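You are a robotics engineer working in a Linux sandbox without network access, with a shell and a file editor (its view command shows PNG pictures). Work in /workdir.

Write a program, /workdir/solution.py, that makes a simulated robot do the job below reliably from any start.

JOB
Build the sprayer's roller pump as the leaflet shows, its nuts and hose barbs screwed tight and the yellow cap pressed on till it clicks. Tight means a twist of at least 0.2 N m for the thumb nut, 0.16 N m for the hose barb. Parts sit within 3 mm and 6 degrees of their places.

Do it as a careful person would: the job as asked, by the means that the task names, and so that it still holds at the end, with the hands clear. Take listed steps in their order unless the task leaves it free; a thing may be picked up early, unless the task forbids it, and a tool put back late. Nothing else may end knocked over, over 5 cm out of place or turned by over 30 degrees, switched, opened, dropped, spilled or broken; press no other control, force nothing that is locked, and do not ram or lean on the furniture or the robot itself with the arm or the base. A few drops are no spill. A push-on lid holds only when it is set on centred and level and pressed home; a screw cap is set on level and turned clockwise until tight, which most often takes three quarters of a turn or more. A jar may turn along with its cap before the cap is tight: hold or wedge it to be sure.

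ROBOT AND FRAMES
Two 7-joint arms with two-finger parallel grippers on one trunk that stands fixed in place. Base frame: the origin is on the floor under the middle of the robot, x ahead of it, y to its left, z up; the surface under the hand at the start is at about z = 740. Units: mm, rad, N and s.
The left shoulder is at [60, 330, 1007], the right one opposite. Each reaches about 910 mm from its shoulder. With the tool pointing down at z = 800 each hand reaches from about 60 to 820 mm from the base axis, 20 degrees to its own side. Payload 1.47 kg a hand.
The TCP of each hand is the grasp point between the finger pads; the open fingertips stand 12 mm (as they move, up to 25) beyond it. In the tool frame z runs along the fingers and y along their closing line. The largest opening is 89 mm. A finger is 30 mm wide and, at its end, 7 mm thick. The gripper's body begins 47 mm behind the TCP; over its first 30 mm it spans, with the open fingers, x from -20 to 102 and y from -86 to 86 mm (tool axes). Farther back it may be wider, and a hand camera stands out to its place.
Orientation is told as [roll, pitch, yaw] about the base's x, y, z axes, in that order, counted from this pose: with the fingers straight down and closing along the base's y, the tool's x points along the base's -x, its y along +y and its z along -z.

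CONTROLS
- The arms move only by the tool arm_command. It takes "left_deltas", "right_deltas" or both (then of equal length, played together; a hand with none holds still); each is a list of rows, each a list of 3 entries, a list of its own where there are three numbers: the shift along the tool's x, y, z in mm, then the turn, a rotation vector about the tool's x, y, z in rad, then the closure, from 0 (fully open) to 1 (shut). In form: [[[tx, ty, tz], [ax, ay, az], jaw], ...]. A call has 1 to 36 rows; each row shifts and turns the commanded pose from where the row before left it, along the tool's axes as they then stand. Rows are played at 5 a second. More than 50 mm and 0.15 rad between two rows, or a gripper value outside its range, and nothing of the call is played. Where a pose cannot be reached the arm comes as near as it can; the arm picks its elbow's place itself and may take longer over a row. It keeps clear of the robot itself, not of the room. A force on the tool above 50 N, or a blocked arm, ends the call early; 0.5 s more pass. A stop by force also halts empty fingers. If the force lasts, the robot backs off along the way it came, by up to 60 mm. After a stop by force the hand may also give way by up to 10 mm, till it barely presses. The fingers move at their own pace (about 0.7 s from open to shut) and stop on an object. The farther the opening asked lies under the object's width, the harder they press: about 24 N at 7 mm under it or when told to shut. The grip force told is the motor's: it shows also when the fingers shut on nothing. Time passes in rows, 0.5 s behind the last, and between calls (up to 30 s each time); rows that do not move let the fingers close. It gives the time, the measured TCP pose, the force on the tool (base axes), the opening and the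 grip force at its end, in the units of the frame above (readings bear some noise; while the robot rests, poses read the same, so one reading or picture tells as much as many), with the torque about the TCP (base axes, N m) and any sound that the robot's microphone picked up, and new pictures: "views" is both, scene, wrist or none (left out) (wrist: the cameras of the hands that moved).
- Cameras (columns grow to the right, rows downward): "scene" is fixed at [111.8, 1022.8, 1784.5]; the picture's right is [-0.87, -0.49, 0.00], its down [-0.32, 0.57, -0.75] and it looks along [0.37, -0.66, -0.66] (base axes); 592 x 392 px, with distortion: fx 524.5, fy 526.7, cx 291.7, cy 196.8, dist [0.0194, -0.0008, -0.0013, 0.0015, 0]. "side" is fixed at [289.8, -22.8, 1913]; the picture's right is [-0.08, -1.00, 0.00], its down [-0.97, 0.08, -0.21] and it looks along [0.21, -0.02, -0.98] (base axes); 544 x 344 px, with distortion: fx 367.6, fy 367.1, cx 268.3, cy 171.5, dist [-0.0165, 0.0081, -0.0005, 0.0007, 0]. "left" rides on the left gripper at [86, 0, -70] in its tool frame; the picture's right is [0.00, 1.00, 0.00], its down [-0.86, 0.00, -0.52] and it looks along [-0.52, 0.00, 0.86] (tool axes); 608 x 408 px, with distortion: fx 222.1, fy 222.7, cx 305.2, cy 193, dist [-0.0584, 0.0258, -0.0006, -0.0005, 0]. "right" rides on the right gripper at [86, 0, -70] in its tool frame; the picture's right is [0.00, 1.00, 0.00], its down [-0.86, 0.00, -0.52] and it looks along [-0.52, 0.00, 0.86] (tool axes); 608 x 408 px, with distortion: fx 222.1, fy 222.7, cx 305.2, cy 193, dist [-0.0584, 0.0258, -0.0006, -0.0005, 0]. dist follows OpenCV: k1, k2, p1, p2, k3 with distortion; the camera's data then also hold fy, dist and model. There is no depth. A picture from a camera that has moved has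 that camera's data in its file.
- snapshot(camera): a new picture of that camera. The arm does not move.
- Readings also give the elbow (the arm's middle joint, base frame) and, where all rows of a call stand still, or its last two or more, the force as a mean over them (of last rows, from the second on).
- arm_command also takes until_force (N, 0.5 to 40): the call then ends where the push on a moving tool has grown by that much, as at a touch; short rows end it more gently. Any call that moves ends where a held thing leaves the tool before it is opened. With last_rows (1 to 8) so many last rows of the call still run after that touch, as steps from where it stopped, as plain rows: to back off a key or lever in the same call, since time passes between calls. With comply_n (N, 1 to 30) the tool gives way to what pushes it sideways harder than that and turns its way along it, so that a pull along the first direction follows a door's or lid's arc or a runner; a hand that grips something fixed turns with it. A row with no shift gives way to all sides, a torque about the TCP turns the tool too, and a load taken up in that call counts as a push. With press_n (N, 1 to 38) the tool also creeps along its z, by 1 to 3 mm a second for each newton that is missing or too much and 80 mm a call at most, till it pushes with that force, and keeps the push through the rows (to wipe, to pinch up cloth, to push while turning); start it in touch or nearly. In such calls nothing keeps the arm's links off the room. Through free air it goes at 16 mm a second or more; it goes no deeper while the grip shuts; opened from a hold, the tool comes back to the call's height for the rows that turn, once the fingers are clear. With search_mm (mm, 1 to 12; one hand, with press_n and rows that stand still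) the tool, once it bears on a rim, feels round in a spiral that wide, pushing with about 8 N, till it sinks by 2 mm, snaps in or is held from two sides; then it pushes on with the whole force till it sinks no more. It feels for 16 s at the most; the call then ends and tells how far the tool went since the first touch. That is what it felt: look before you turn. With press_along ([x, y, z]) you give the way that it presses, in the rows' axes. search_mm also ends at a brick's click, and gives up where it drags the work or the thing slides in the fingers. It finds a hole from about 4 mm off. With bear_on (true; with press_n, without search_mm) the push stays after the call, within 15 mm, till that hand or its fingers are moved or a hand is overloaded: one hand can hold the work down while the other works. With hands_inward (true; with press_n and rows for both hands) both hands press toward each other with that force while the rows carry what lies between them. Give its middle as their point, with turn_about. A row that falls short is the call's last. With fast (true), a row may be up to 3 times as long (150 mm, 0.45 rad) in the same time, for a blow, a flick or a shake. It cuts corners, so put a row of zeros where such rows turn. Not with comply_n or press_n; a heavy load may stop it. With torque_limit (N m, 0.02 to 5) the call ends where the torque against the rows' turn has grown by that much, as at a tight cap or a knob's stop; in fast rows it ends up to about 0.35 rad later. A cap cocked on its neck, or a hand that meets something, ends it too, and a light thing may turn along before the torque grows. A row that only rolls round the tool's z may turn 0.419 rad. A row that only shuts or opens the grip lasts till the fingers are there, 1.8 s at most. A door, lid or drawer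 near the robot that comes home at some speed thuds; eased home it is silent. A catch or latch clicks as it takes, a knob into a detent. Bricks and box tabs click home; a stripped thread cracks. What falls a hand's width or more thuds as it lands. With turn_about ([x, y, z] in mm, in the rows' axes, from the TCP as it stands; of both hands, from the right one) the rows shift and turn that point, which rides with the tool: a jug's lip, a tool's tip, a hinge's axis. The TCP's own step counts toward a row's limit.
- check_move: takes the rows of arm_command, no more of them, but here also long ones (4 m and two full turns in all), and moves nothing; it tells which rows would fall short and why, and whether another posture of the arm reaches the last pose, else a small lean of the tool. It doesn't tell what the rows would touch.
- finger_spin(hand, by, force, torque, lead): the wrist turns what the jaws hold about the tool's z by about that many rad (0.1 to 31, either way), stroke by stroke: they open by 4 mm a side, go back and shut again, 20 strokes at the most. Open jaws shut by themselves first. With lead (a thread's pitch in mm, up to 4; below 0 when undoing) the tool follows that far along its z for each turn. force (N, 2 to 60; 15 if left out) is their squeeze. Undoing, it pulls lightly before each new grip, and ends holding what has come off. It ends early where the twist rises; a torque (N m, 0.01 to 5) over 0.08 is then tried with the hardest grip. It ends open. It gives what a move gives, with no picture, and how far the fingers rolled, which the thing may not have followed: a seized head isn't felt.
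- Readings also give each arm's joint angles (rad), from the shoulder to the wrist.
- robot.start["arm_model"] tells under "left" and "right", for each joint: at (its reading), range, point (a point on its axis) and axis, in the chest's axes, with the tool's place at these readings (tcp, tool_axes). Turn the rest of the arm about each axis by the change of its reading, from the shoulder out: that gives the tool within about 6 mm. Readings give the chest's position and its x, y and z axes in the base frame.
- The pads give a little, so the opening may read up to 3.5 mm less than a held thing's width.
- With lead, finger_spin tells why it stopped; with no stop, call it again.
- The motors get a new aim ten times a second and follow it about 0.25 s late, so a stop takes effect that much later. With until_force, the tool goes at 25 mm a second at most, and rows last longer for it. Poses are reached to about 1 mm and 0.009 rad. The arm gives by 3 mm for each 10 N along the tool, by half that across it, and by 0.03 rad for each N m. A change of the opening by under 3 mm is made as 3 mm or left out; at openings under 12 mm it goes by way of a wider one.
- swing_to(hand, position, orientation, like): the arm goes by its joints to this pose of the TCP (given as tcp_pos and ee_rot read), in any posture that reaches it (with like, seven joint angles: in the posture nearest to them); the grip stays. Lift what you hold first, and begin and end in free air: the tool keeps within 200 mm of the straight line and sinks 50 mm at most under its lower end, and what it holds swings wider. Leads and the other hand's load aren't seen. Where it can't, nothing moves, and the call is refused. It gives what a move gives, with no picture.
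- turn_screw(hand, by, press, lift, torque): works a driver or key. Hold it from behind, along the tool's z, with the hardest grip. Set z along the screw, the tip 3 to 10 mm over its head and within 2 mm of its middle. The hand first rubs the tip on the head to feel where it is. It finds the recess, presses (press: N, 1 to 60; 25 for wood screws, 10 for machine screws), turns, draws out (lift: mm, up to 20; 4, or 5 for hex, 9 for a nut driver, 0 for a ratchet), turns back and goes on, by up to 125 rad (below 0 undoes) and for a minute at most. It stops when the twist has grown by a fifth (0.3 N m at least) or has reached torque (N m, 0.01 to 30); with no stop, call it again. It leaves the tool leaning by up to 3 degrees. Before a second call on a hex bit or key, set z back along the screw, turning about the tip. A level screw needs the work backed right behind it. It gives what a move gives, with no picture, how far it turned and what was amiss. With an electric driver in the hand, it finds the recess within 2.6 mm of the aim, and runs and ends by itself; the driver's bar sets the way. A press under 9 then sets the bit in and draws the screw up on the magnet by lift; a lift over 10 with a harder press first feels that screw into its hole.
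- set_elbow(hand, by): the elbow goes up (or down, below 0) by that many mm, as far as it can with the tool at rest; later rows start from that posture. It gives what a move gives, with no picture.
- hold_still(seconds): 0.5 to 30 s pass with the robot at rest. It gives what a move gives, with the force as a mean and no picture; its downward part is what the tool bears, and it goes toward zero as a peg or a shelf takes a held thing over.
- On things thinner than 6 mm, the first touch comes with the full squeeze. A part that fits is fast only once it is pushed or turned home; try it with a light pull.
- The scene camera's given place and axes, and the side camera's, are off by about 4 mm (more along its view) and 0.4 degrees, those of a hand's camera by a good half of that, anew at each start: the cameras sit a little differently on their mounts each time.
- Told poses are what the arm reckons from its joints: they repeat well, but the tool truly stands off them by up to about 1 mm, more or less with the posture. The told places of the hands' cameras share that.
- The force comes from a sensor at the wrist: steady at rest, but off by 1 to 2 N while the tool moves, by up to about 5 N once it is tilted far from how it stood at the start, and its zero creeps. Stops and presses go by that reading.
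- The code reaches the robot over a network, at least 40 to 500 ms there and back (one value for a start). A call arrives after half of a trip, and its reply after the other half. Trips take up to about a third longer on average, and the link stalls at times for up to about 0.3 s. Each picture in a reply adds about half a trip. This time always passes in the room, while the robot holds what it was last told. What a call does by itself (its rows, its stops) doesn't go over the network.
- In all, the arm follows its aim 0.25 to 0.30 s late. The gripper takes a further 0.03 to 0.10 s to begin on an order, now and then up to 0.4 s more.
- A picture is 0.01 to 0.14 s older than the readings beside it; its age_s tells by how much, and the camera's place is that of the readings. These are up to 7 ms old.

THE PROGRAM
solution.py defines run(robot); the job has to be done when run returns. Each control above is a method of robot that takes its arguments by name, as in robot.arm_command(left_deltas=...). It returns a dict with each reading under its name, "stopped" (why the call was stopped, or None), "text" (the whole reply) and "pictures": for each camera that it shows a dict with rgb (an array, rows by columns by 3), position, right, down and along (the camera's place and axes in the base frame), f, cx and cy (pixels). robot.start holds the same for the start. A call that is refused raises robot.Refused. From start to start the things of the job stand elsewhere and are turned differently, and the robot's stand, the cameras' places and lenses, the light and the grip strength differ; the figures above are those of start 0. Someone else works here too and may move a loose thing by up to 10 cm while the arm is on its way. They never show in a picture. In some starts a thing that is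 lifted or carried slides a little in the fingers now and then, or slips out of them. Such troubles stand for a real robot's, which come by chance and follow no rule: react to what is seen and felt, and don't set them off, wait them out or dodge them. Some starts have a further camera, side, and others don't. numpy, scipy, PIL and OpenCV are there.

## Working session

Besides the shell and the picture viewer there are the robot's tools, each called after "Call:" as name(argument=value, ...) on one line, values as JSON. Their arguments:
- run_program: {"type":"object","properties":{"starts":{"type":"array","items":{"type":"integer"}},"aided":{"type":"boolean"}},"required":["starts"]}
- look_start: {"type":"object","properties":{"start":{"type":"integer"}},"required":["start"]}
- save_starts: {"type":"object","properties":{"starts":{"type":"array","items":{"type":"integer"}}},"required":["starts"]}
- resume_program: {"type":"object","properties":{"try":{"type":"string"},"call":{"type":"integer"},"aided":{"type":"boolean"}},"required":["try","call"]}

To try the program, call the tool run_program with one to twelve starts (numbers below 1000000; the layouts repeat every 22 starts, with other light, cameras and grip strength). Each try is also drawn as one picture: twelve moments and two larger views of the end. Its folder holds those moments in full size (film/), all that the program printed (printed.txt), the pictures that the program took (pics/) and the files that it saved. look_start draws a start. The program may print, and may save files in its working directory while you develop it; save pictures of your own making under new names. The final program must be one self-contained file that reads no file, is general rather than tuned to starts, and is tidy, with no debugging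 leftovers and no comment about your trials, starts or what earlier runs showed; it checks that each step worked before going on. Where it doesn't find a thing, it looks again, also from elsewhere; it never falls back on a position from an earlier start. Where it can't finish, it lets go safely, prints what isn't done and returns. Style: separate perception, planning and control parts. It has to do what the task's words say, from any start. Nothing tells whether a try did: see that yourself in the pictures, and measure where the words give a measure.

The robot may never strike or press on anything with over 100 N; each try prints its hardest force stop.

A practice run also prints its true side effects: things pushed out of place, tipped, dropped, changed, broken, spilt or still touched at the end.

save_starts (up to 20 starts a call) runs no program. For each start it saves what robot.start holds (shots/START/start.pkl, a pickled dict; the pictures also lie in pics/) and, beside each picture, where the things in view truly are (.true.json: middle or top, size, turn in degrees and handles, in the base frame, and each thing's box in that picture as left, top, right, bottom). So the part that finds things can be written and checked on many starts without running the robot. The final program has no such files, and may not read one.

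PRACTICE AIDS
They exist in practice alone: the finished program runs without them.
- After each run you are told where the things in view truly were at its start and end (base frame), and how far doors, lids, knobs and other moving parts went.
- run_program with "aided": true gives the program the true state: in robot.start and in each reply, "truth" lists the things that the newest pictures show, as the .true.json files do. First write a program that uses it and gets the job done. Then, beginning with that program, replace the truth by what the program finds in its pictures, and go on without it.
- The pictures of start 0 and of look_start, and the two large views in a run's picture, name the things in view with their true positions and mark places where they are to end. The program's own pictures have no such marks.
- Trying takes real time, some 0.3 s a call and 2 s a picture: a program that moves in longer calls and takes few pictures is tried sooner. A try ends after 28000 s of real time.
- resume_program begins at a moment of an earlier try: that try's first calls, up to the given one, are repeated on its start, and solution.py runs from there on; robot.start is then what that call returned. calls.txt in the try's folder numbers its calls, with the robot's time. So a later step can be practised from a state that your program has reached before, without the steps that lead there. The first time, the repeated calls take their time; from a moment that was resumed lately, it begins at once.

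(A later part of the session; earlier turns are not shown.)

View /tmp/m0.png

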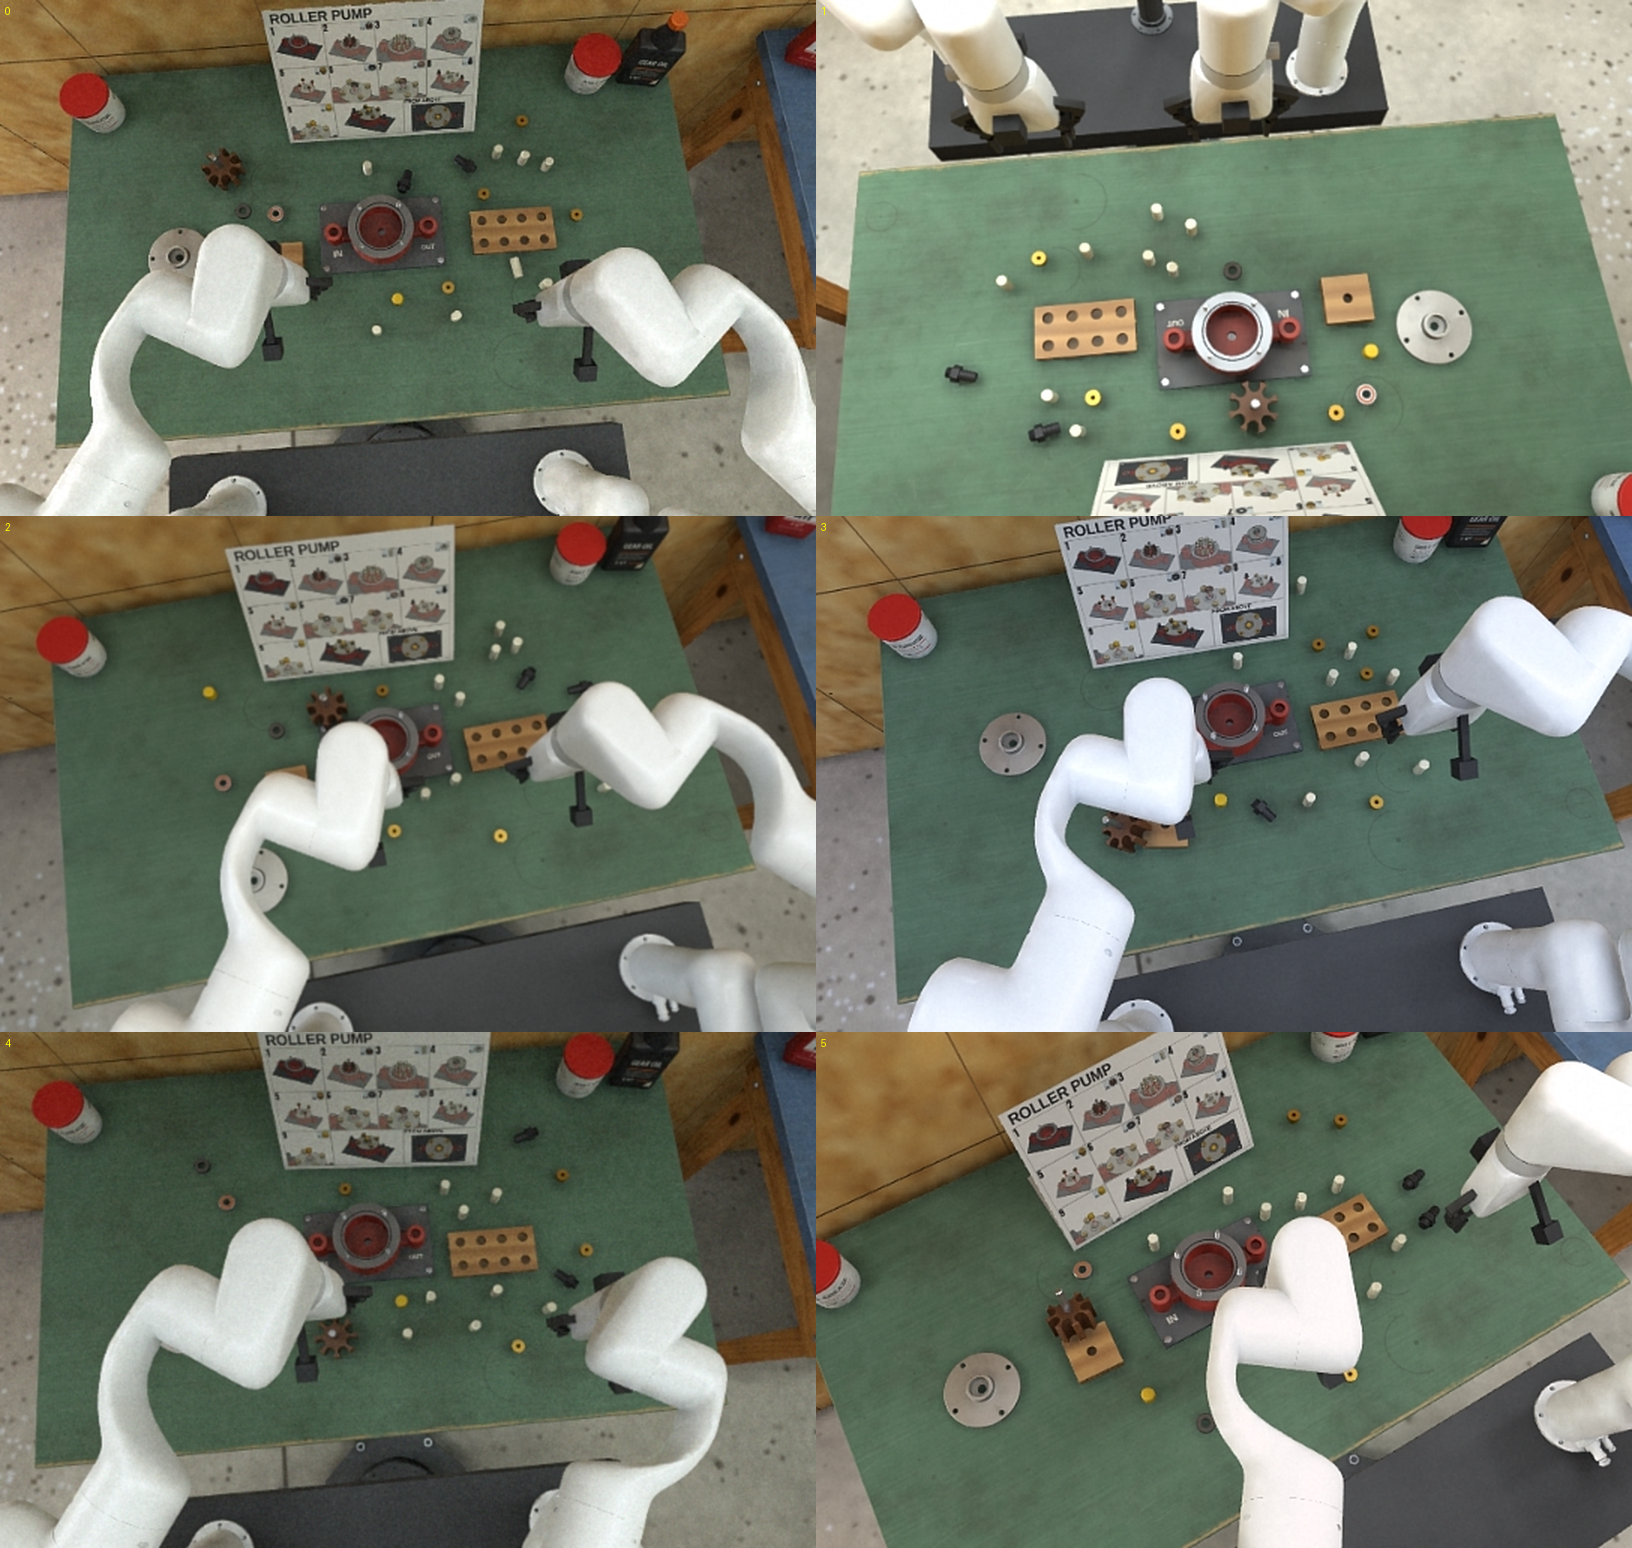

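View /tmp/m1.png

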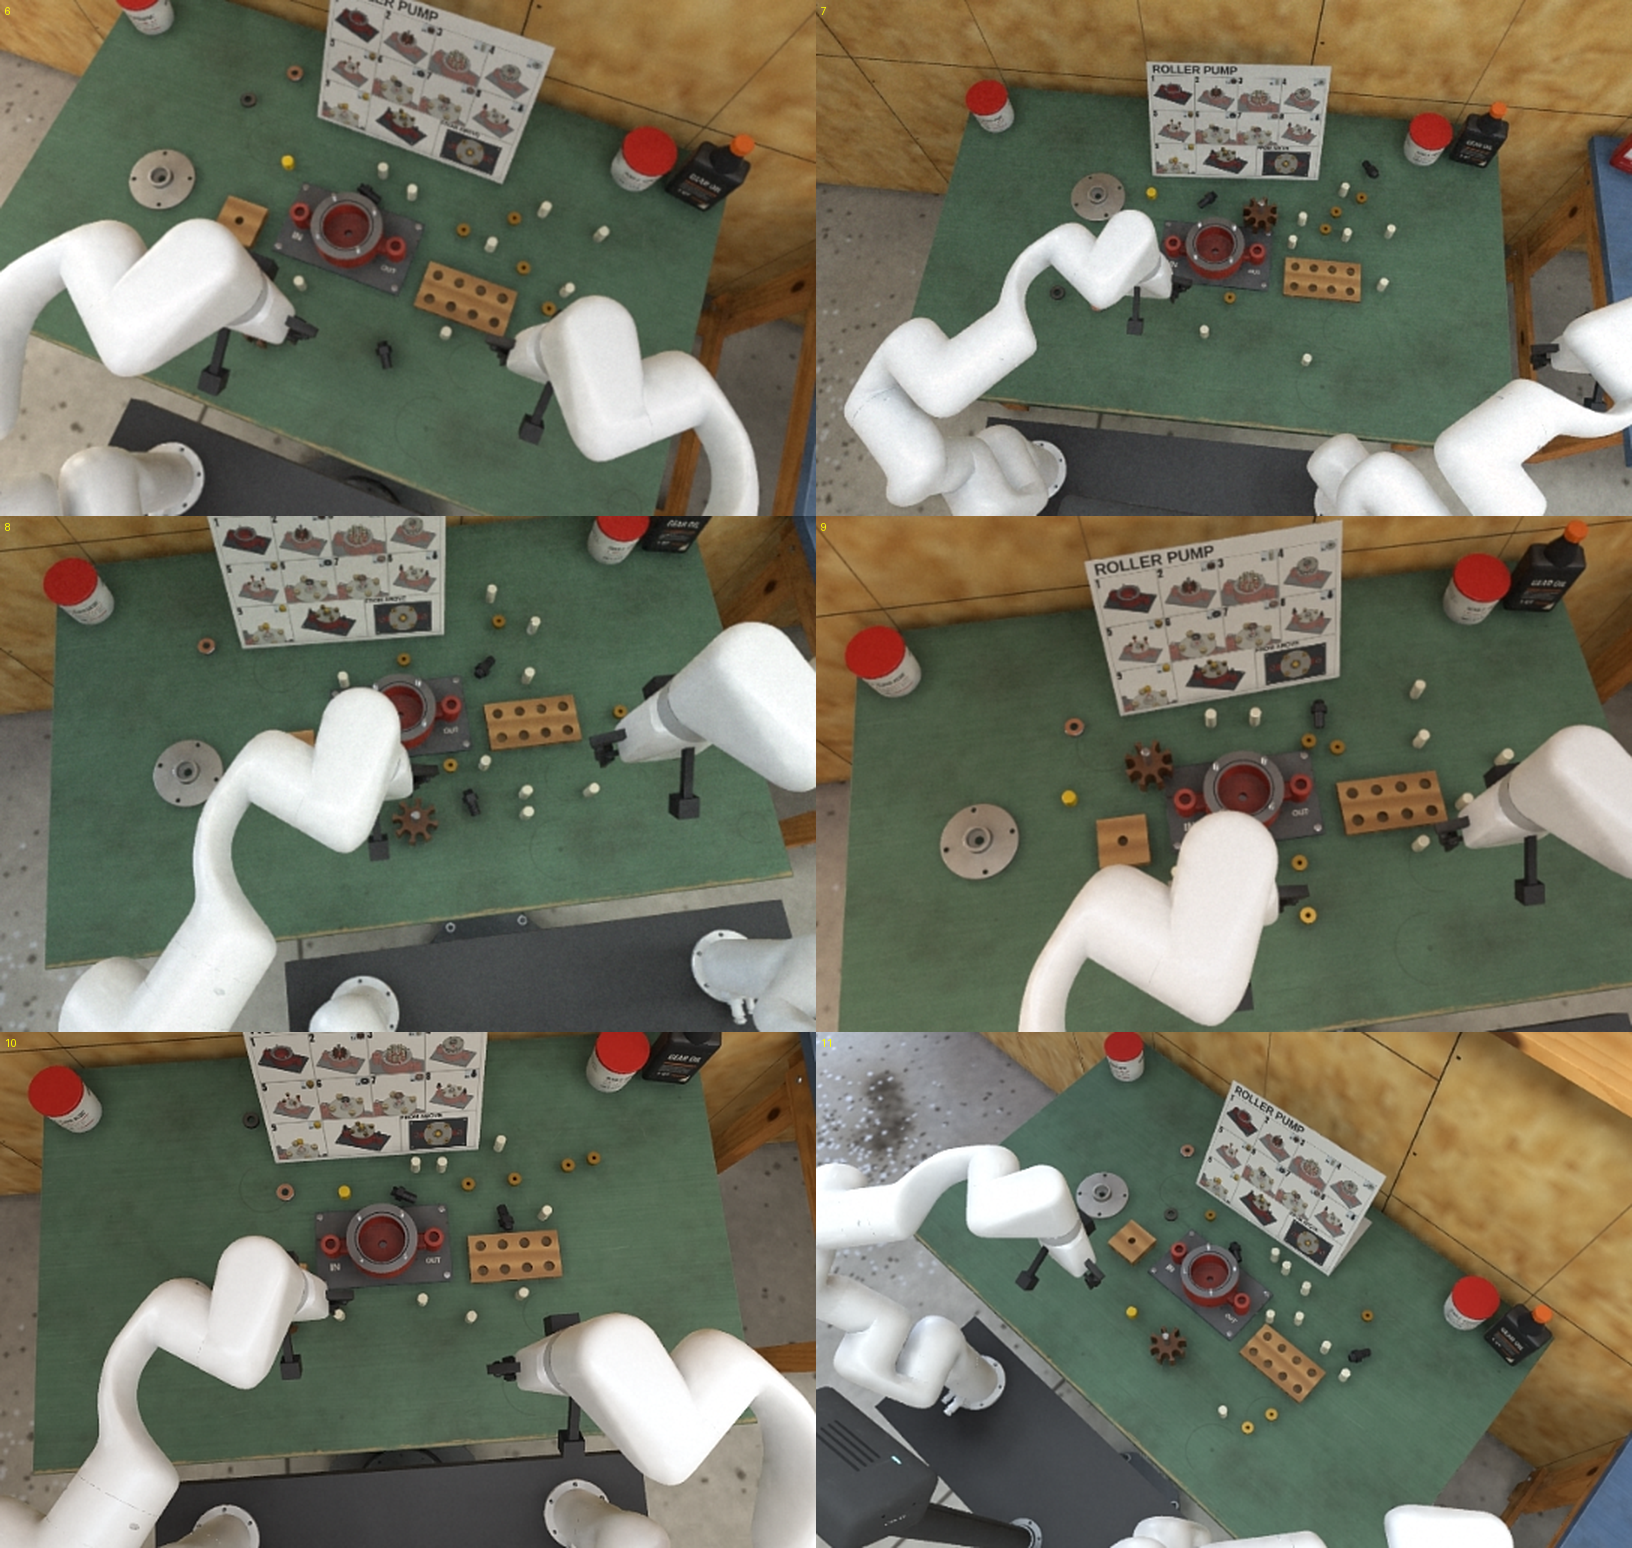

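View /tmp/m2.png

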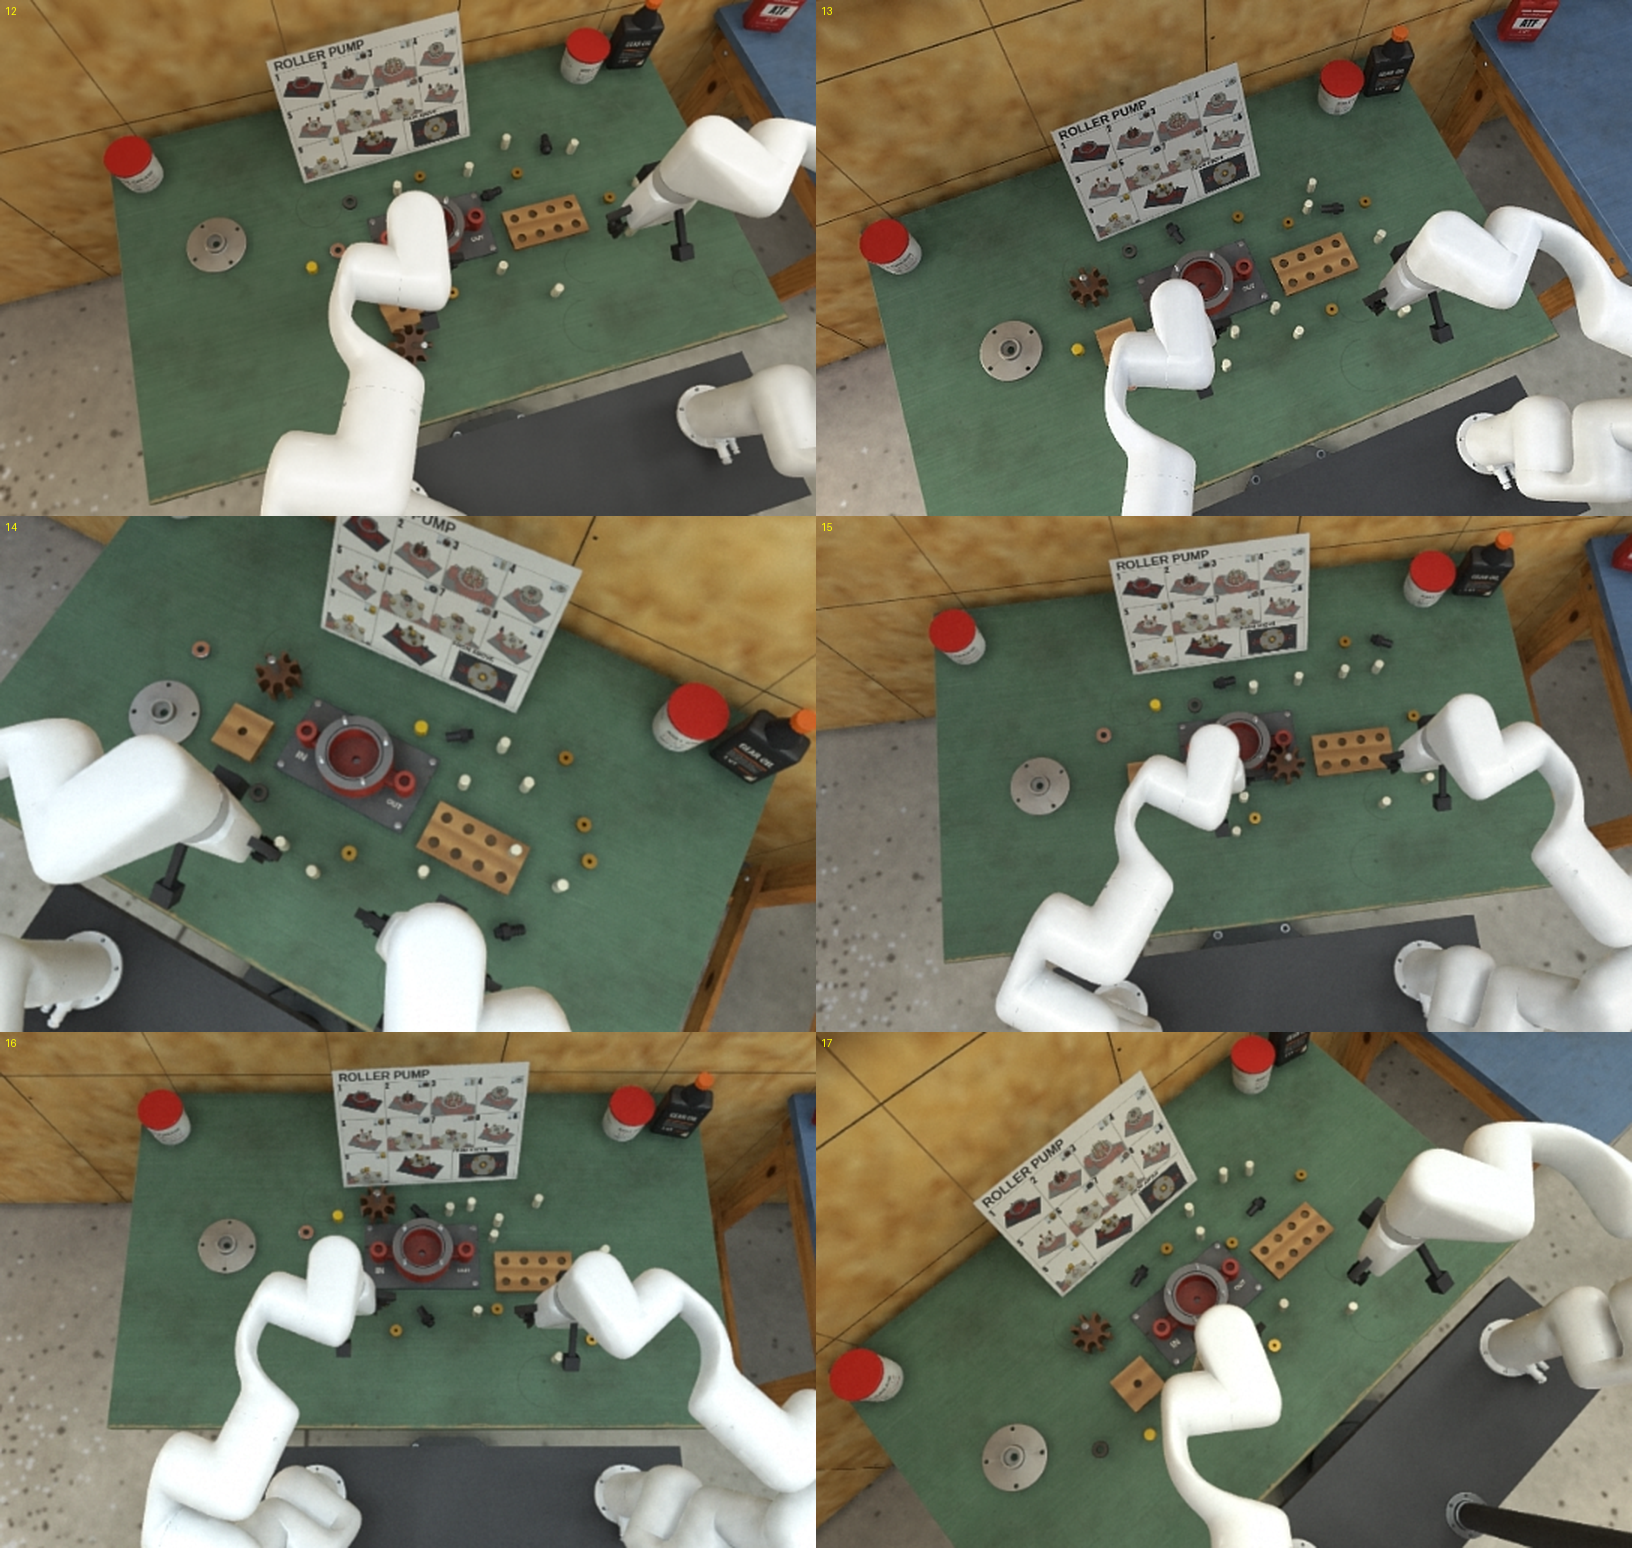

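View /tmp/m3.png

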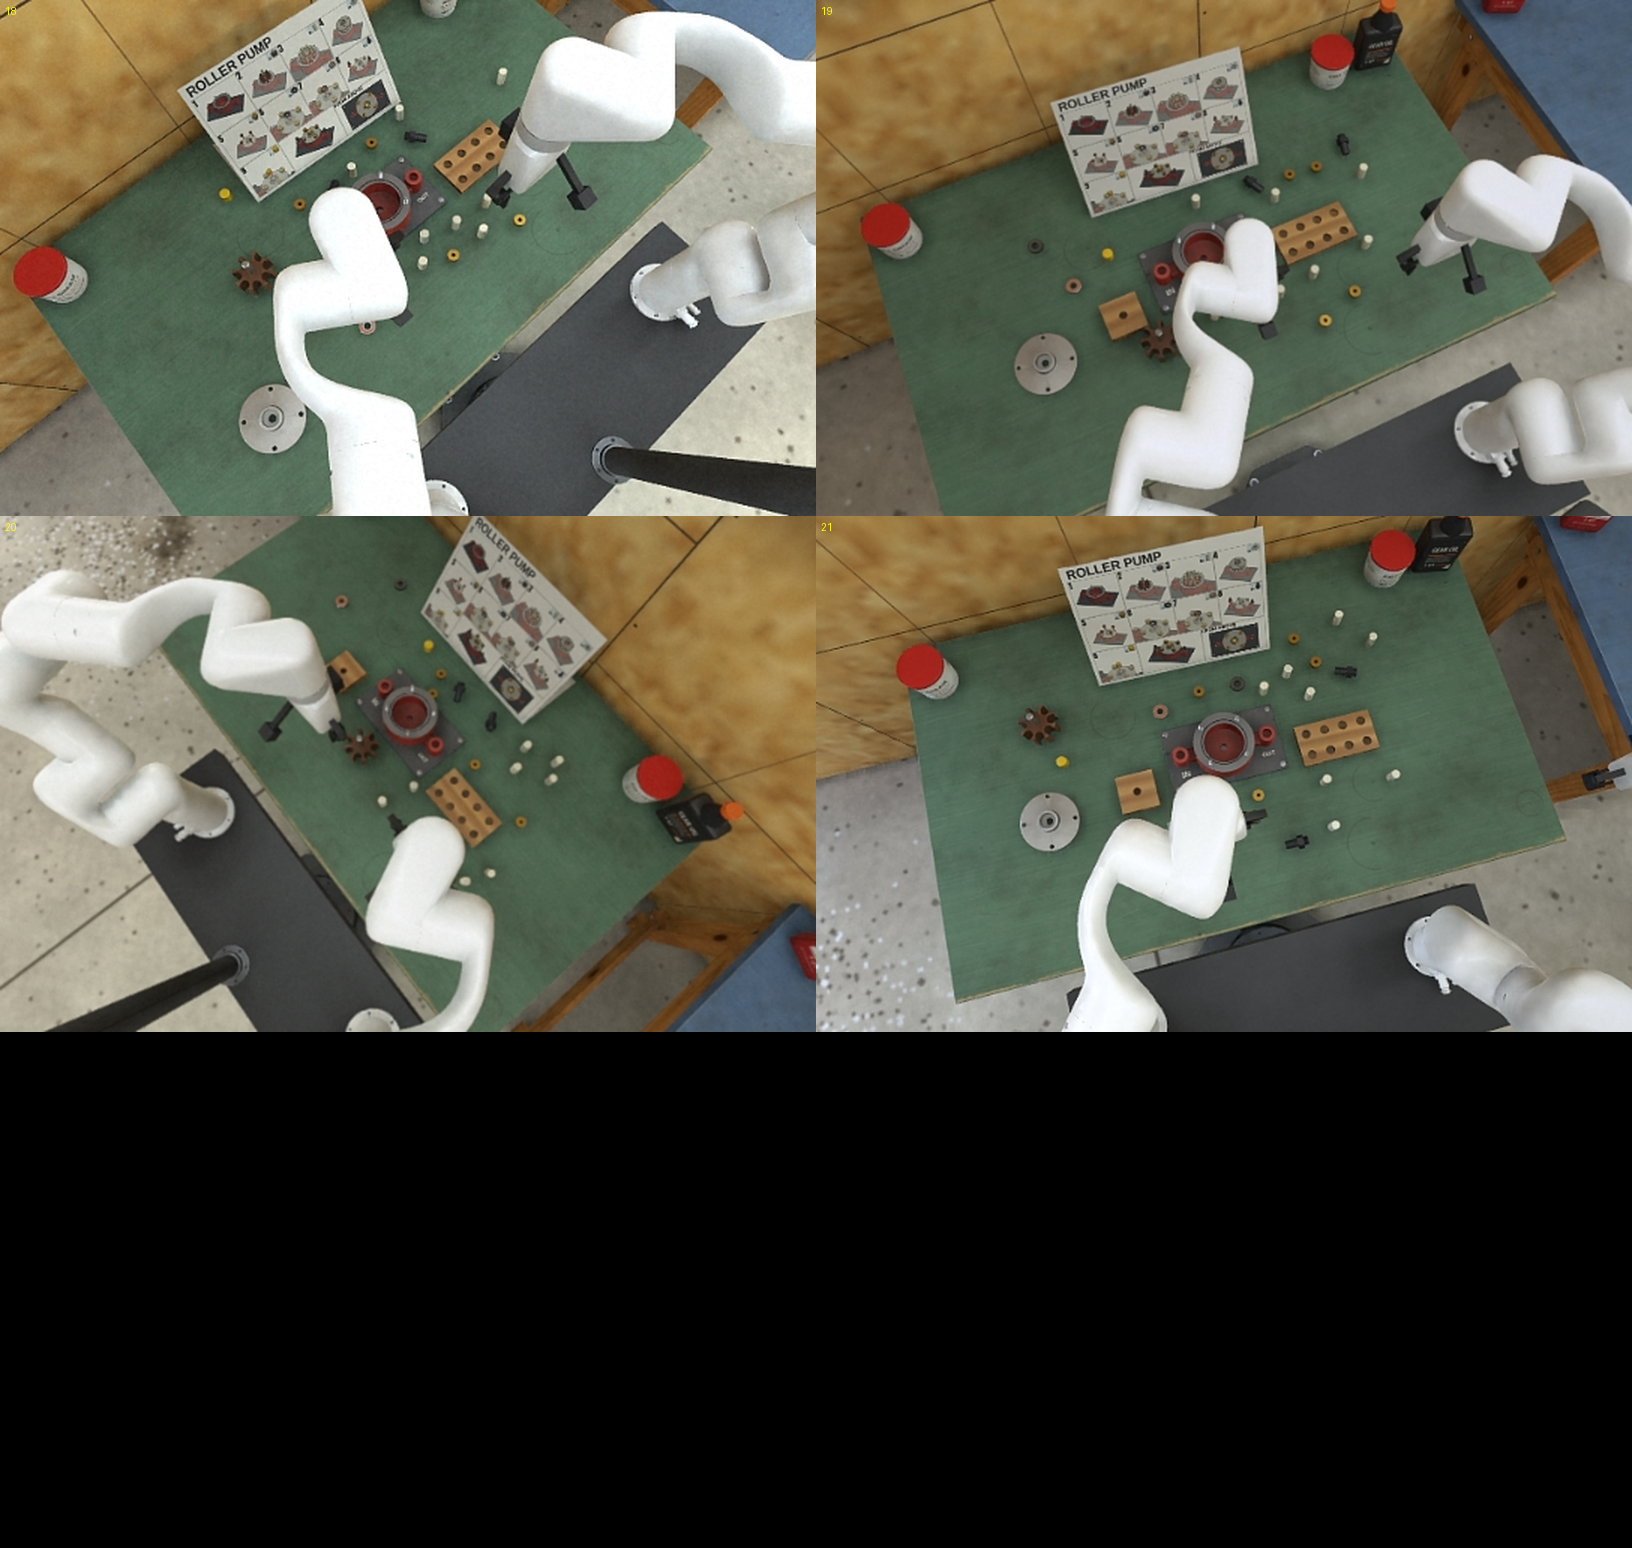

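Call:
look_start(start=5)

```text
t: 0.0
left_tcp_pos: [377.3, 105.4, 1062.7]
left_ee_rot: [0.0, 0.0, 0.0]
left_contact_force: [0.0, 0.0, 0.0]
left_wrist_torque: [0.0, 0.0, 0.0]
left_width: 88.8
left_grasp_force: 0.0
left_joint angles: [0.681, -0.307, -0.054, 2.079, -0.017, 1.37, -2.51]
left_elbow: [32.0, 356.9, 1302.0]
right_tcp_pos: [396.0, -239.0, 1066.6]
right_ee_rot: [0.003, -0.001, -0.001]
right_contact_force: [0.0, 0.0, 0.0]
right_wrist_torque: [0.0, 0.0, 0.0]
right_width: 88.8
right_grasp_force: 0.0
right_joint angles: [1.326, -0.693, -0.754, 2.157, -0.45, 1.529, -2.421]
right_elbow: [57.1, -492.2, 1256.9]
chest position: [-0.1, 0.0, 1007.0]
chest axes: [[1.0, -0.0004, 0.0], [0.0004, 1.0, 0.0], [0.0, 0.0, 1.0]]
pictures: runs/003_start5/pics/000_scene.png, runs/003_start5/pics/000_right.png, runs/003_start5/pics/000_left.png, runs/003_start5/pics/000_side.png
```

```bash
mkdir -p /workdir/dev; cd /workdir; cat > dev/base0.py <<'EOF'
import numpy as np, pickle, time, os
from scipy.spatial.transform import Rotation as Rot
R0=np.diag([-1.,1,-1])
def Rrpy(r): return Rot.from_euler('xyz',r).as_matrix()@R0
def rpy(R): return Rot.from_matrix(R@R0).as_euler('xyz')
def Rdown(yaw,pitch=0): return Rot.from_euler('z',yaw).as_matrix()@Rot.from_euler('y',pitch).as_matrix()@R0
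class B:
    def __init__(s,robot):
        s.r=robot; s.last=robot.start; s.jaw={'left':0.,'right':0.}; s.n=0; s.shots=[]
    def pose(s,h): return np.array(s.last[h+'_tcp_pos']),Rrpy(s.last[h+'_ee_rot'])
    def rows(s,h,p,R,step=45,ang=0.14,jaw=None,start=None):
        p0,Ra=start or s.pose(h)
        rv=Rot.from_matrix(Ra.T@R).as_rotvec()
        n=int(max(1,np.ceil(np.linalg.norm(p-p0)/step),np.ceil(np.linalg.norm(rv)/ang)))
        out=[];Rc=Ra
        for i in range(n):
            out.append([list(Rc.T@(p-p0)/n),list(rv/n),s.jaw[h] if jaw is None else jaw]); Rc=Rc@Rot.from_rotvec(rv/n).as_matrix()
        return out
    def cmd(s,h,rows,**k):
        s.last=s.r.arm_command(**{h+'_deltas':rows},**k); s.jaw[h]=rows[-1][2]
        return s.last
    def go(s,h,p,R=None,**k):
        p=np.array(p,float)
        if R is None: R=s.pose(h)[1]
        rows=s.rows(h,p,R,step=k.pop('step',45),jaw=k.pop('jaw',None))
        while rows:
            r=s.cmd(h,rows[:36],**k); rows=rows[36:]
        q,Q=s.pose(h)
        print('go',h,p.round(1),'err',(q-p).round(1),Rot.from_matrix(Q@R.T).as_rotvec().round(3),'t',r['t'],r['stopped'],r[h+'_joint angles'])
        return r
    def snap(s,cam,tag=''):
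        r=s.r.snapshot(camera=cam); p=r['pictures'][cam]; p=dict(p); p['tag']=tag; p['cam']=cam
        p['read']={k:v for k,v in r.items() if k not in('pictures','text')}
        s.shots.append(p); return p
    def look(s,h,target,dist,yaw,elev,tag=''):
        # camera looks at target from dist, with given elevation (90 = straight down)
        pitch=np.radians(elev-58.8)
        R=Rdown(yaw,pitch)
        along=R@np.array([-0.5176,0,0.8556])
        c=np.array(target)-along*dist
        s.go(h,c-R@np.array([86,0,-70.]),R)
        return s.snap(h,tag)
    def save(s): pickle.dump(s.shots,open('shots.pkl','wb'))
EOF
cat dev/base0.py > solution.py; cat >> solution.py <<'EOF'
def run(robot):
    print(os.getcwd(),os.listdir('.'),os.path.exists('/workdir/dev/base0.py'))
    b=B(robot)
    r=robot.snapshot(camera='left'); print({k:v for k,v in r.items() if k!='pictures'})
    b.go('right',[400,-420,1050])
    print(b.last['text'])
    b.look('left',[860,20,860],260,0,35,'leaf')
    b.look('left',[860,80,860],190,0,35,'leaf')
    b.look('left',[860,-50,860],190,0,35,'leaf')
    b.look('left',[600,0,800],200,0,58.8,'h')
    b.look('left',[600,0,800],200,0,90,'h')
    b.look('left',[600,0,790],260,0,30,'h')
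    b.look('left',[600,0,800],200,1.57,58.8,'h')
    b.look('left',[600,0,800],220,1.57,35,'h')
    b.look('left',[582,442,760],190,0,58.8,'plate')
    b.look('left',[670,260,745],150,0,58.8,'rings')
    b.look('left',[764,334,800],220,0,30,'rotor')
    b.look('left',[764,334,800],220,0,70,'rotor')
    b.go('left',[400,400,1050],Rdown(0))
    b.look('right',[740,-200,750],170,0,58.8,'barb')
    b.look('right',[469,-132,750],170,0,58.8,'nut')
    b.look('right',[469,-132,750],200,0,30,'nut')
    b.save()
EOF
```

```text
(no output)
```

Call:
run_program(starts=[0], aided=true)

```text
start 0: the program ran to its end; ended at 44 s after 33 calls; force stops 0; side effects: none; picture: runs/004_start0/film.png
truly, at the start (base frame, mm): slotted rotor middle [764.0, 334.0, 795.0], turned -160.0 degrees; pump roller middle [766.0, -271.0, 762.0], turned 100.0 degrees; pump roller middle [391.0, 24.0, 762.0], turned 70.0 degrees; pump roller middle [747.0, -327.0, 762.0], turned 88.0 degrees; pump roller middle [728.0, -378.0, 762.0], turned 104.0 degrees; pump roller middle [503.0, -284.0, 749.0], turned -82.0 degrees; pump roller middle [750.0, 21.0, 762.0], turned -135.0 degrees; pump roller middle [461.0, -340.0, 762.0], turned 64.0 degrees; pump roller middle [407.0, -143.0, 762.0], turned -173.0 degrees; end plate middle [582.0, 442.0, 752.0], turned -137.0 degrees; shaft seal middle [677.0, 303.0, 744.0], turned -121.0 degrees; pump bearing middle [664.0, 230.0, 745.0], turned -25.0 degrees; thumb nut middle [671.0, -230.0, 751.0], turned -23.0 degrees; thumb nut middle [608.0, -427.0, 751.0], turned 79.0 degrees; thumb nut middle [469.0, -132.0, 751.0], turned 97.0 degrees; thumb nut middle [837.0, -335.0, 751.0], turned -83.0 degrees
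truly, at the end (base frame, mm): slotted rotor middle [764.0, 334.0, 795.0], turned -160.0 degrees; pump roller middle [766.0, -271.0, 762.0], turned 100.0 degrees; pump roller middle [391.0, 24.0, 762.0], turned 70.0 degrees; pump roller middle [747.0, -327.0, 762.0], turned 88.0 degrees; pump roller middle [728.0, -378.0, 762.0], turned 104.0 degrees; pump roller middle [503.0, -284.0, 749.0], turned -82.0 degrees; pump roller middle [750.0, 21.0, 762.0], turned -135.0 degrees; pump roller middle [461.0, -340.0, 762.0], turned 64.0 degrees; pump roller middle [407.0, -143.0, 762.0], turned -173.0 degrees; end plate middle [582.0, 442.0, 752.0], turned -137.0 degrees; shaft seal middle [677.0, 303.0, 744.0], turned -121.0 degrees; pump bearing middle [664.0, 230.0, 745.0], turned -25.0 degrees; thumb nut middle [671.0, -230.0, 751.0], turned -23.0 degrees; thumb nut middle [608.0, -427.0, 751.0], turned 79.0 degrees; thumb nut middle [469.0, -132.0, 751.0], turned 97.0 degrees; thumb nut middle [837.0, -335.0, 751.0], turned -83.0 degrees
.8
right_grasp_force: 0.1
right_joint angles: [1.124, -0.939, -0.895, 2.166, -0.682, 1.656, -2.723]
right_elbow: [3.1, -544.1, 1206.1]
right joints allow a turn about the tool's z of: [6.283, -0.873]
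chest position: [-0.0, 0.1, 1006.8]
chest axes: [[1.0, 0.0, 0.0], [0.0, 1.0, -0.0001], [0.0, 0.0001, 1.0]]
go left [754.   20.  979.9] err [-0.9  0.1 -0.8] [0.    0.005 0.   ] t 4.1 None [0.593, 0.822, -0.243, 0.96, -0.002, 1.005, -2.681]
go left [811.4  80.  939.7] err [ 1.6 -0.8  1.5] [-0.002 -0.006  0.002] t 6.3 None [0.433, 1.033, -0.201, 0.698, 0.031, 1.021, -2.786]
go left [811.4 -50.  939.7] err [1.000e-01 1.063e+02 1.500e+00] [-0.002 -0.006  0.002] t 7.7 None [0.433, 1.18, -0.197, 0.428, 0.028, 1.148, -2.751]
go left [582.5   0.  901.1] err [ 0.4  2.5 -1.1] [ 0.002  0.002 -0.002] t 10.6 None [0.661, 0.562, -0.134, 1.466, 0.079, 1.121, -2.63]
go left [637.4   0.  895.6] err [-25.5   0.7   4. ] [-0.003 -0.248 -0.002] t 12.4 None [0.489, 1.157, -0.04, 0.412, 0.178, 1.834, -2.651]
go left [484.    0.  900.2] err [-0.5  0.1 -1.5] [ 0.    -0.003  0.003] t 14.8 None [0.899, 0.122, -0.173, 2.234, -0.688, 0.499, -1.845]
go left [600.  -17.5 901.1] err [ 0.4 -0.1 -0.7] [ 0.     0.005 -0.003] t 18.2 None [0.719, 0.672, -0.218, 1.299, 0.148, 1.192, -1.084]
go left [599.9 -73.2 896.9] err [-0.8 16.7  1.2] [-0.123  0.002  0.002] t 20.5 None [0.749, 1.215, -0.251, 0.333, 0.003, 1.782, -0.93]
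go left [569.7 442.  852.6] err [ 0.7 -1.   1.2] [-0.    -0.002 -0.004] t 25.3 None [-0.995, 0.449, 0.855, 1.974, -0.429, 0.906, -3.061]
go left [678.4 260.  803.3] err [-0.1 -0.8 -0.9] [0.004 0.    0.007] t 27.5 None [-0.403, 0.838, 0.702, 1.503, -0.6, 1.025, -2.681]
go left [682.6 334.  890.2] err [1.1 2.3 0.3] [-0.004  0.004 -0.   ] t 30.0 None [-0.737, 0.463, 0.74, 1.998, -0.73, 0.363, -2.637]
go left [759.6 334.  921.4] err [-13.6   0.2  -5.8] [ 0.    -0.125  0.002] t 32.1 None [-0.157, 1.138, 0.635, 0.485, -0.562, 1.67, -3.018]
go left [ 400.  400. 1050.] err [-0.9  0.8  0.1] [ 0.005 -0.002 -0.004] t 35.2 None [-2.197, 0.763, 2.334, 2.201, -0.529, 1.531, -2.826]
go right [ 738.  -200.   825.5] err [-0.3 -0.7  0.7] [ 0.    -0.001  0.   ] t 38.9 None [2.871, -1.19, -2.107, 0.974, -0.949, 1.386, -2.602]
go right [ 467.  -132.   825.5] err [-0.3 -1.  -0.3] [-0.002 -0.005 -0.002] t 41.2 None [2.286, -0.721, -1.749, 2.231, -0.901, 0.984, -2.054]
go right [ 404.9 -132.   830.2] err [0.3 1.4 1. ] [0.002 0.007 0.003] t 43.7 None [1.799, -0.372, -1.278, 2.681, -1.464, 0.567, -1.384]
```

```bash
cd /workdir; ls -R runs/004_start0 | head -60; head -c 3500 runs/004_start0/printed.txt; head -20 runs/004_start0/calls.txt
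```

```text
runs/004_start0:
calls.txt
film
film.png
pics
printed.txt
shots.pkl
solution.py

runs/004_start0/film:
00_0s.png
01_6s.png
02_6s.png
03_12s.png
04_18s.png
05_18s.png
06_25s.png
07_25s.png
08_32s.png
09_39s.png
10_39s.png
11_44s.png

runs/004_start0/pics:
000_left.json
000_left.png
000_right.json
000_right.png
000_scene.json
000_scene.png
000_side.json
000_side.png
001_left.json
001_left.png
004_left.json
004_left.png
007_left.json
007_left.png
009_left.json
009_left.png
011_left.json
011_left.png
014_left.json
014_left.png
016_left.json
016_left.png
019_left.json
019_left.png
021_left.json
021_left.png
024_left.json
024_left.png
026_left.json
026_left.png
028_left.json
028_left.png
031_left.json
031_left.png
035_right.json
035_right.png
/workdir/runs/004_start0 ['.link', 'solution.py', 'printed.txt', 'pics'] True
{'stopped': None, 'text': 'taken', 'taken': '', 'truth': [{'name': 'slotted rotor', 'centre': [764.0, 334.0, 795.0], 'size': [81.0, 81.0, 111.0], 'yaw': -160.0, 'tilt': 0, 'foot_top_z': [740.0, 851.0]}, {'name': 'pump roller', 'centre': [766.0, -271.0, 762.0], 'size': [19.0, 19.0, 44.0], 'yaw': 100.0, 'tilt': 0, 'foot_top_z': [740.0, 784.0]}, {'name': 'pump roller', 'centre': [391.0, 24.0, 762.0], 'size': [19.0, 19.0, 44.0], 'yaw': 70.0, 'tilt': 0, 'foot_top_z': [740.0, 784.0]}, {'name': 'pump roller', 'centre': [747.0, -327.0, 762.0], 'size': [19.0, 19.0, 44.0], 'yaw': 88.0, 'tilt': 0, 'foot_top_z': [740.0, 784.0]}, {'name': 'pump roller', 'centre': [728.0, -378.0, 762.0], 'size': [19.0, 19.0, 44.0], 'yaw': 104.0, 'tilt': 0, 'foot_top_z': [740.0, 784.0]}, {'name': 'pump roller', 'centre': [503.0, -284.0, 749.0], 'size': [19.0, 19.0, 44.0], 'yaw': -82.0, 'tilt': 90, 'foot_top_z': [736.0, 762.0]}, {'name': 'pump roller', 'centre': [750.0, 21.0, 762.0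], 'size': [19.0, 19.0, 44.0], 'yaw': -135.0, 'tilt': 0, 'foot_top_z': [740.0, 784.0]}, {'name': 'pump roller', 'centre': [461.0, -340.0, 762.0], 'size': [19.0, 19.0, 44.0], 'yaw': 64.0, 'tilt': 0, 'foot_top_z': [740.0, 784.0]}, {'name': 'pump roller', 'centre': [407.0, -143.0, 762.0], 'size': [19.0, 19.0, 44.0], 'yaw': -173.0, 'tilt': 0, 'foot_top_z': [740.0, 784.0]}, {'name': 'end plate', 'centre': [582.0, 442.0, 752.0], 'size': [135.0, 135.0, 24.0], 'yaw': -137.0, 'tilt': 0, 'foot_top_z': [740.0, 764.0]}, {'name': 'shaft seal', 'centre': [677.0, 303.0, 744.0], 'size': [35.0, 35.0, 8.0], 'yaw': -121.0, 'tilt': 0, 'foot_top_z': [740.0, 748.0]}, {'name': 'pump bearing', 'centre': [664.0, 230.0, 745.0], 'size': [35.0, 35.0, 11.0], 'yaw': -25.0, 'tilt': 0, 'foot_top_z': [740.0, 751.0]}, {'name': 'thumb nut', 'centre': [671.0, -230.0, 751.0], 'size': [26.0, 26.0, 23.0], 'yaw': -23.0, 'tilt': 0, 'foot_top_z': [740.0, 763.0]}, {'name': 'thumb nut', 'centre': [608.0, -427.0, 751.0], 'size': [26.0, 26.0, 23.0], 'yaw': 79.0, 'tilt': 0, 'foot_top_z': [740.0, 763.0]}, {'name': 'thumb nut', 'centre': [469.0, -132.0, 751.0], 'size': [26.0, 26.0, 23.0], 'yaw': 97.0, 'tilt': 0, 'foot_top_z': [740.0, 763.0]}, {'name': 'thumb nut', 'centre': [837.0, -335.0, 751.0], 'size': [26.0, 26.0, 23.0], 'yaw': -83.0, 'tilt': 0, 'foot_top_z': [740.0, 763.0]}]}
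go right [ 400. -420. 1050.] err [-0.3 -0.6 -0.6] [0.002 0.001 0.   ] t 1.7 None [1.124, -0.939, -0.895, 2.166, -0.682, 1.656, -2.723]
t: 1.7
left_tcp_pos: [435.8, 155.2, 1056.8]
left_ee_rot: [0.0, 0.0, -0.002]
left_contact_force: [0.1, 0.1, 0.3]
left_wrist_torque: [0.01, 0.01, -0.01]
left_width: 88.8
left_grasp_force: 0.0
left_joint angles: [0.7, -0.229, -0.236, 2.018, -0.054, 1.346, -2.66]
left_elbow: [55.0, 350.0, 1304.0]
right_tcp_pos: [399.7, -420.6, 1049.4]
right_ee_rot: [0.002, 0.0, 0.0]
right_contact_force: [-0.4, 0.3, -0.1]
right_wrist_torque: [-0.03, -0.04, -0.01]
right_width: 88.8
right_grasp_force: 0.1
right_joint angles: [1.124, -0.939, -0.895, 2.166, -0.682, 1.656, -2.723]
right_elbow: [3.1, -544.1, 1206.1]
right joints allow a turn about the tool's z of: [6.283, -0.873]
chest position: [-0.0, 0.1, 1006.8]
chest axes: [[1.0, 0.0, 0.0], [0.0, 1.0, -0.0001], [0.0, 0.0001, 1.0]]
go left [754.   20.  979.9] err [-0.9  0.1 -0.8] [0.    0.005 0.   ] t 4.1 None [0.593, 0.822, -0.243, 0.96, -0.002, 1.005, -2.681]
go left [811.4  80.  939.7] err [ 1.6 -0.8  1.5] [-0.002 -0.006  0.001 0.1 s snapshot
2 1.7 s arm_command
3 4.1 s arm_command
4 4.2 s snapshot
5 6.3 s arm_command
6 6.5 s snapshot
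7 7.7 s arm_command
8 7.8 s snapshot
9 10.6 s arm_command
10 10.8 s snapshot
11 12.4 s arm_command
12 12.5 s snapshot
13 14.8 s arm_command
14 14.9 s snapshot
15 18.2 s arm_command
16 18.3 s snapshot
17 20.5 s arm_command
18 20.6 s snapshot
19 25.3 s arm_command
20 25.4 s snapshot
```

```bash
cd /workdir; cat > dev/sh.py <<'EOF'
import pickle,sys,numpy as np
from PIL import Image, ImageDraw
# usage: sh.py pkl idx,idx [scale] [crop l,t,r,b] [cols]
S=pickle.load(open(sys.argv[1],'rb'))
idx=[int(i) for i in sys.argv[2].split(',')] if sys.argv[2]!='all' else range(len(S))
sc=float(sys.argv[3]) if len(sys.argv)>3 else 2
crop=[int(i) for i in sys.argv[4].split(',')] if len(sys.argv)>4 and sys.argv[4]!='-' else None
cols=int(sys.argv[5]) if len(sys.argv)>5 else 2
ims=[]
for i in idx:
    im=Image.fromarray(S[i]['rgb'])
    if crop: im=im.crop(crop)
    im=im.resize((int(im.width*sc),int(im.height*sc)),Image.LANCZOS)
    ImageDraw.Draw(im).text((4,4),f"{i} {S[i].get('tag','')}",fill=(255,255,0)); ims.append(im)
w=max(i.width for i in ims);h=max(i.height for i in ims); cols=min(cols,len(ims))
W=Image.new('RGB',(w*cols,h*((len(ims)+cols-1)//cols)))
for k,im in enumerate(ims): W.paste(im,((k%cols)*w,(k//cols)*h))
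W.save(sys.argv[6] if len(sys.argv)>6 else '/tmp/a.png')
EOF
python3 dev/sh.py runs/004_start0/shots.pkl 0,1 2.5 0,0,608,330 1 /tmp/a.png; python3 dev/sh.py runs/004_start0/shots.pkl 3,4,5,6,7,8 2.2 130,50,480,290 2 /tmp/b.png;  python3 dev/sh.py runs/004_start0/shots.pkl 9,10,11,12,13,14 3 180,100,430,280 2 /tmp/c.png
```

```text
(no output)
```

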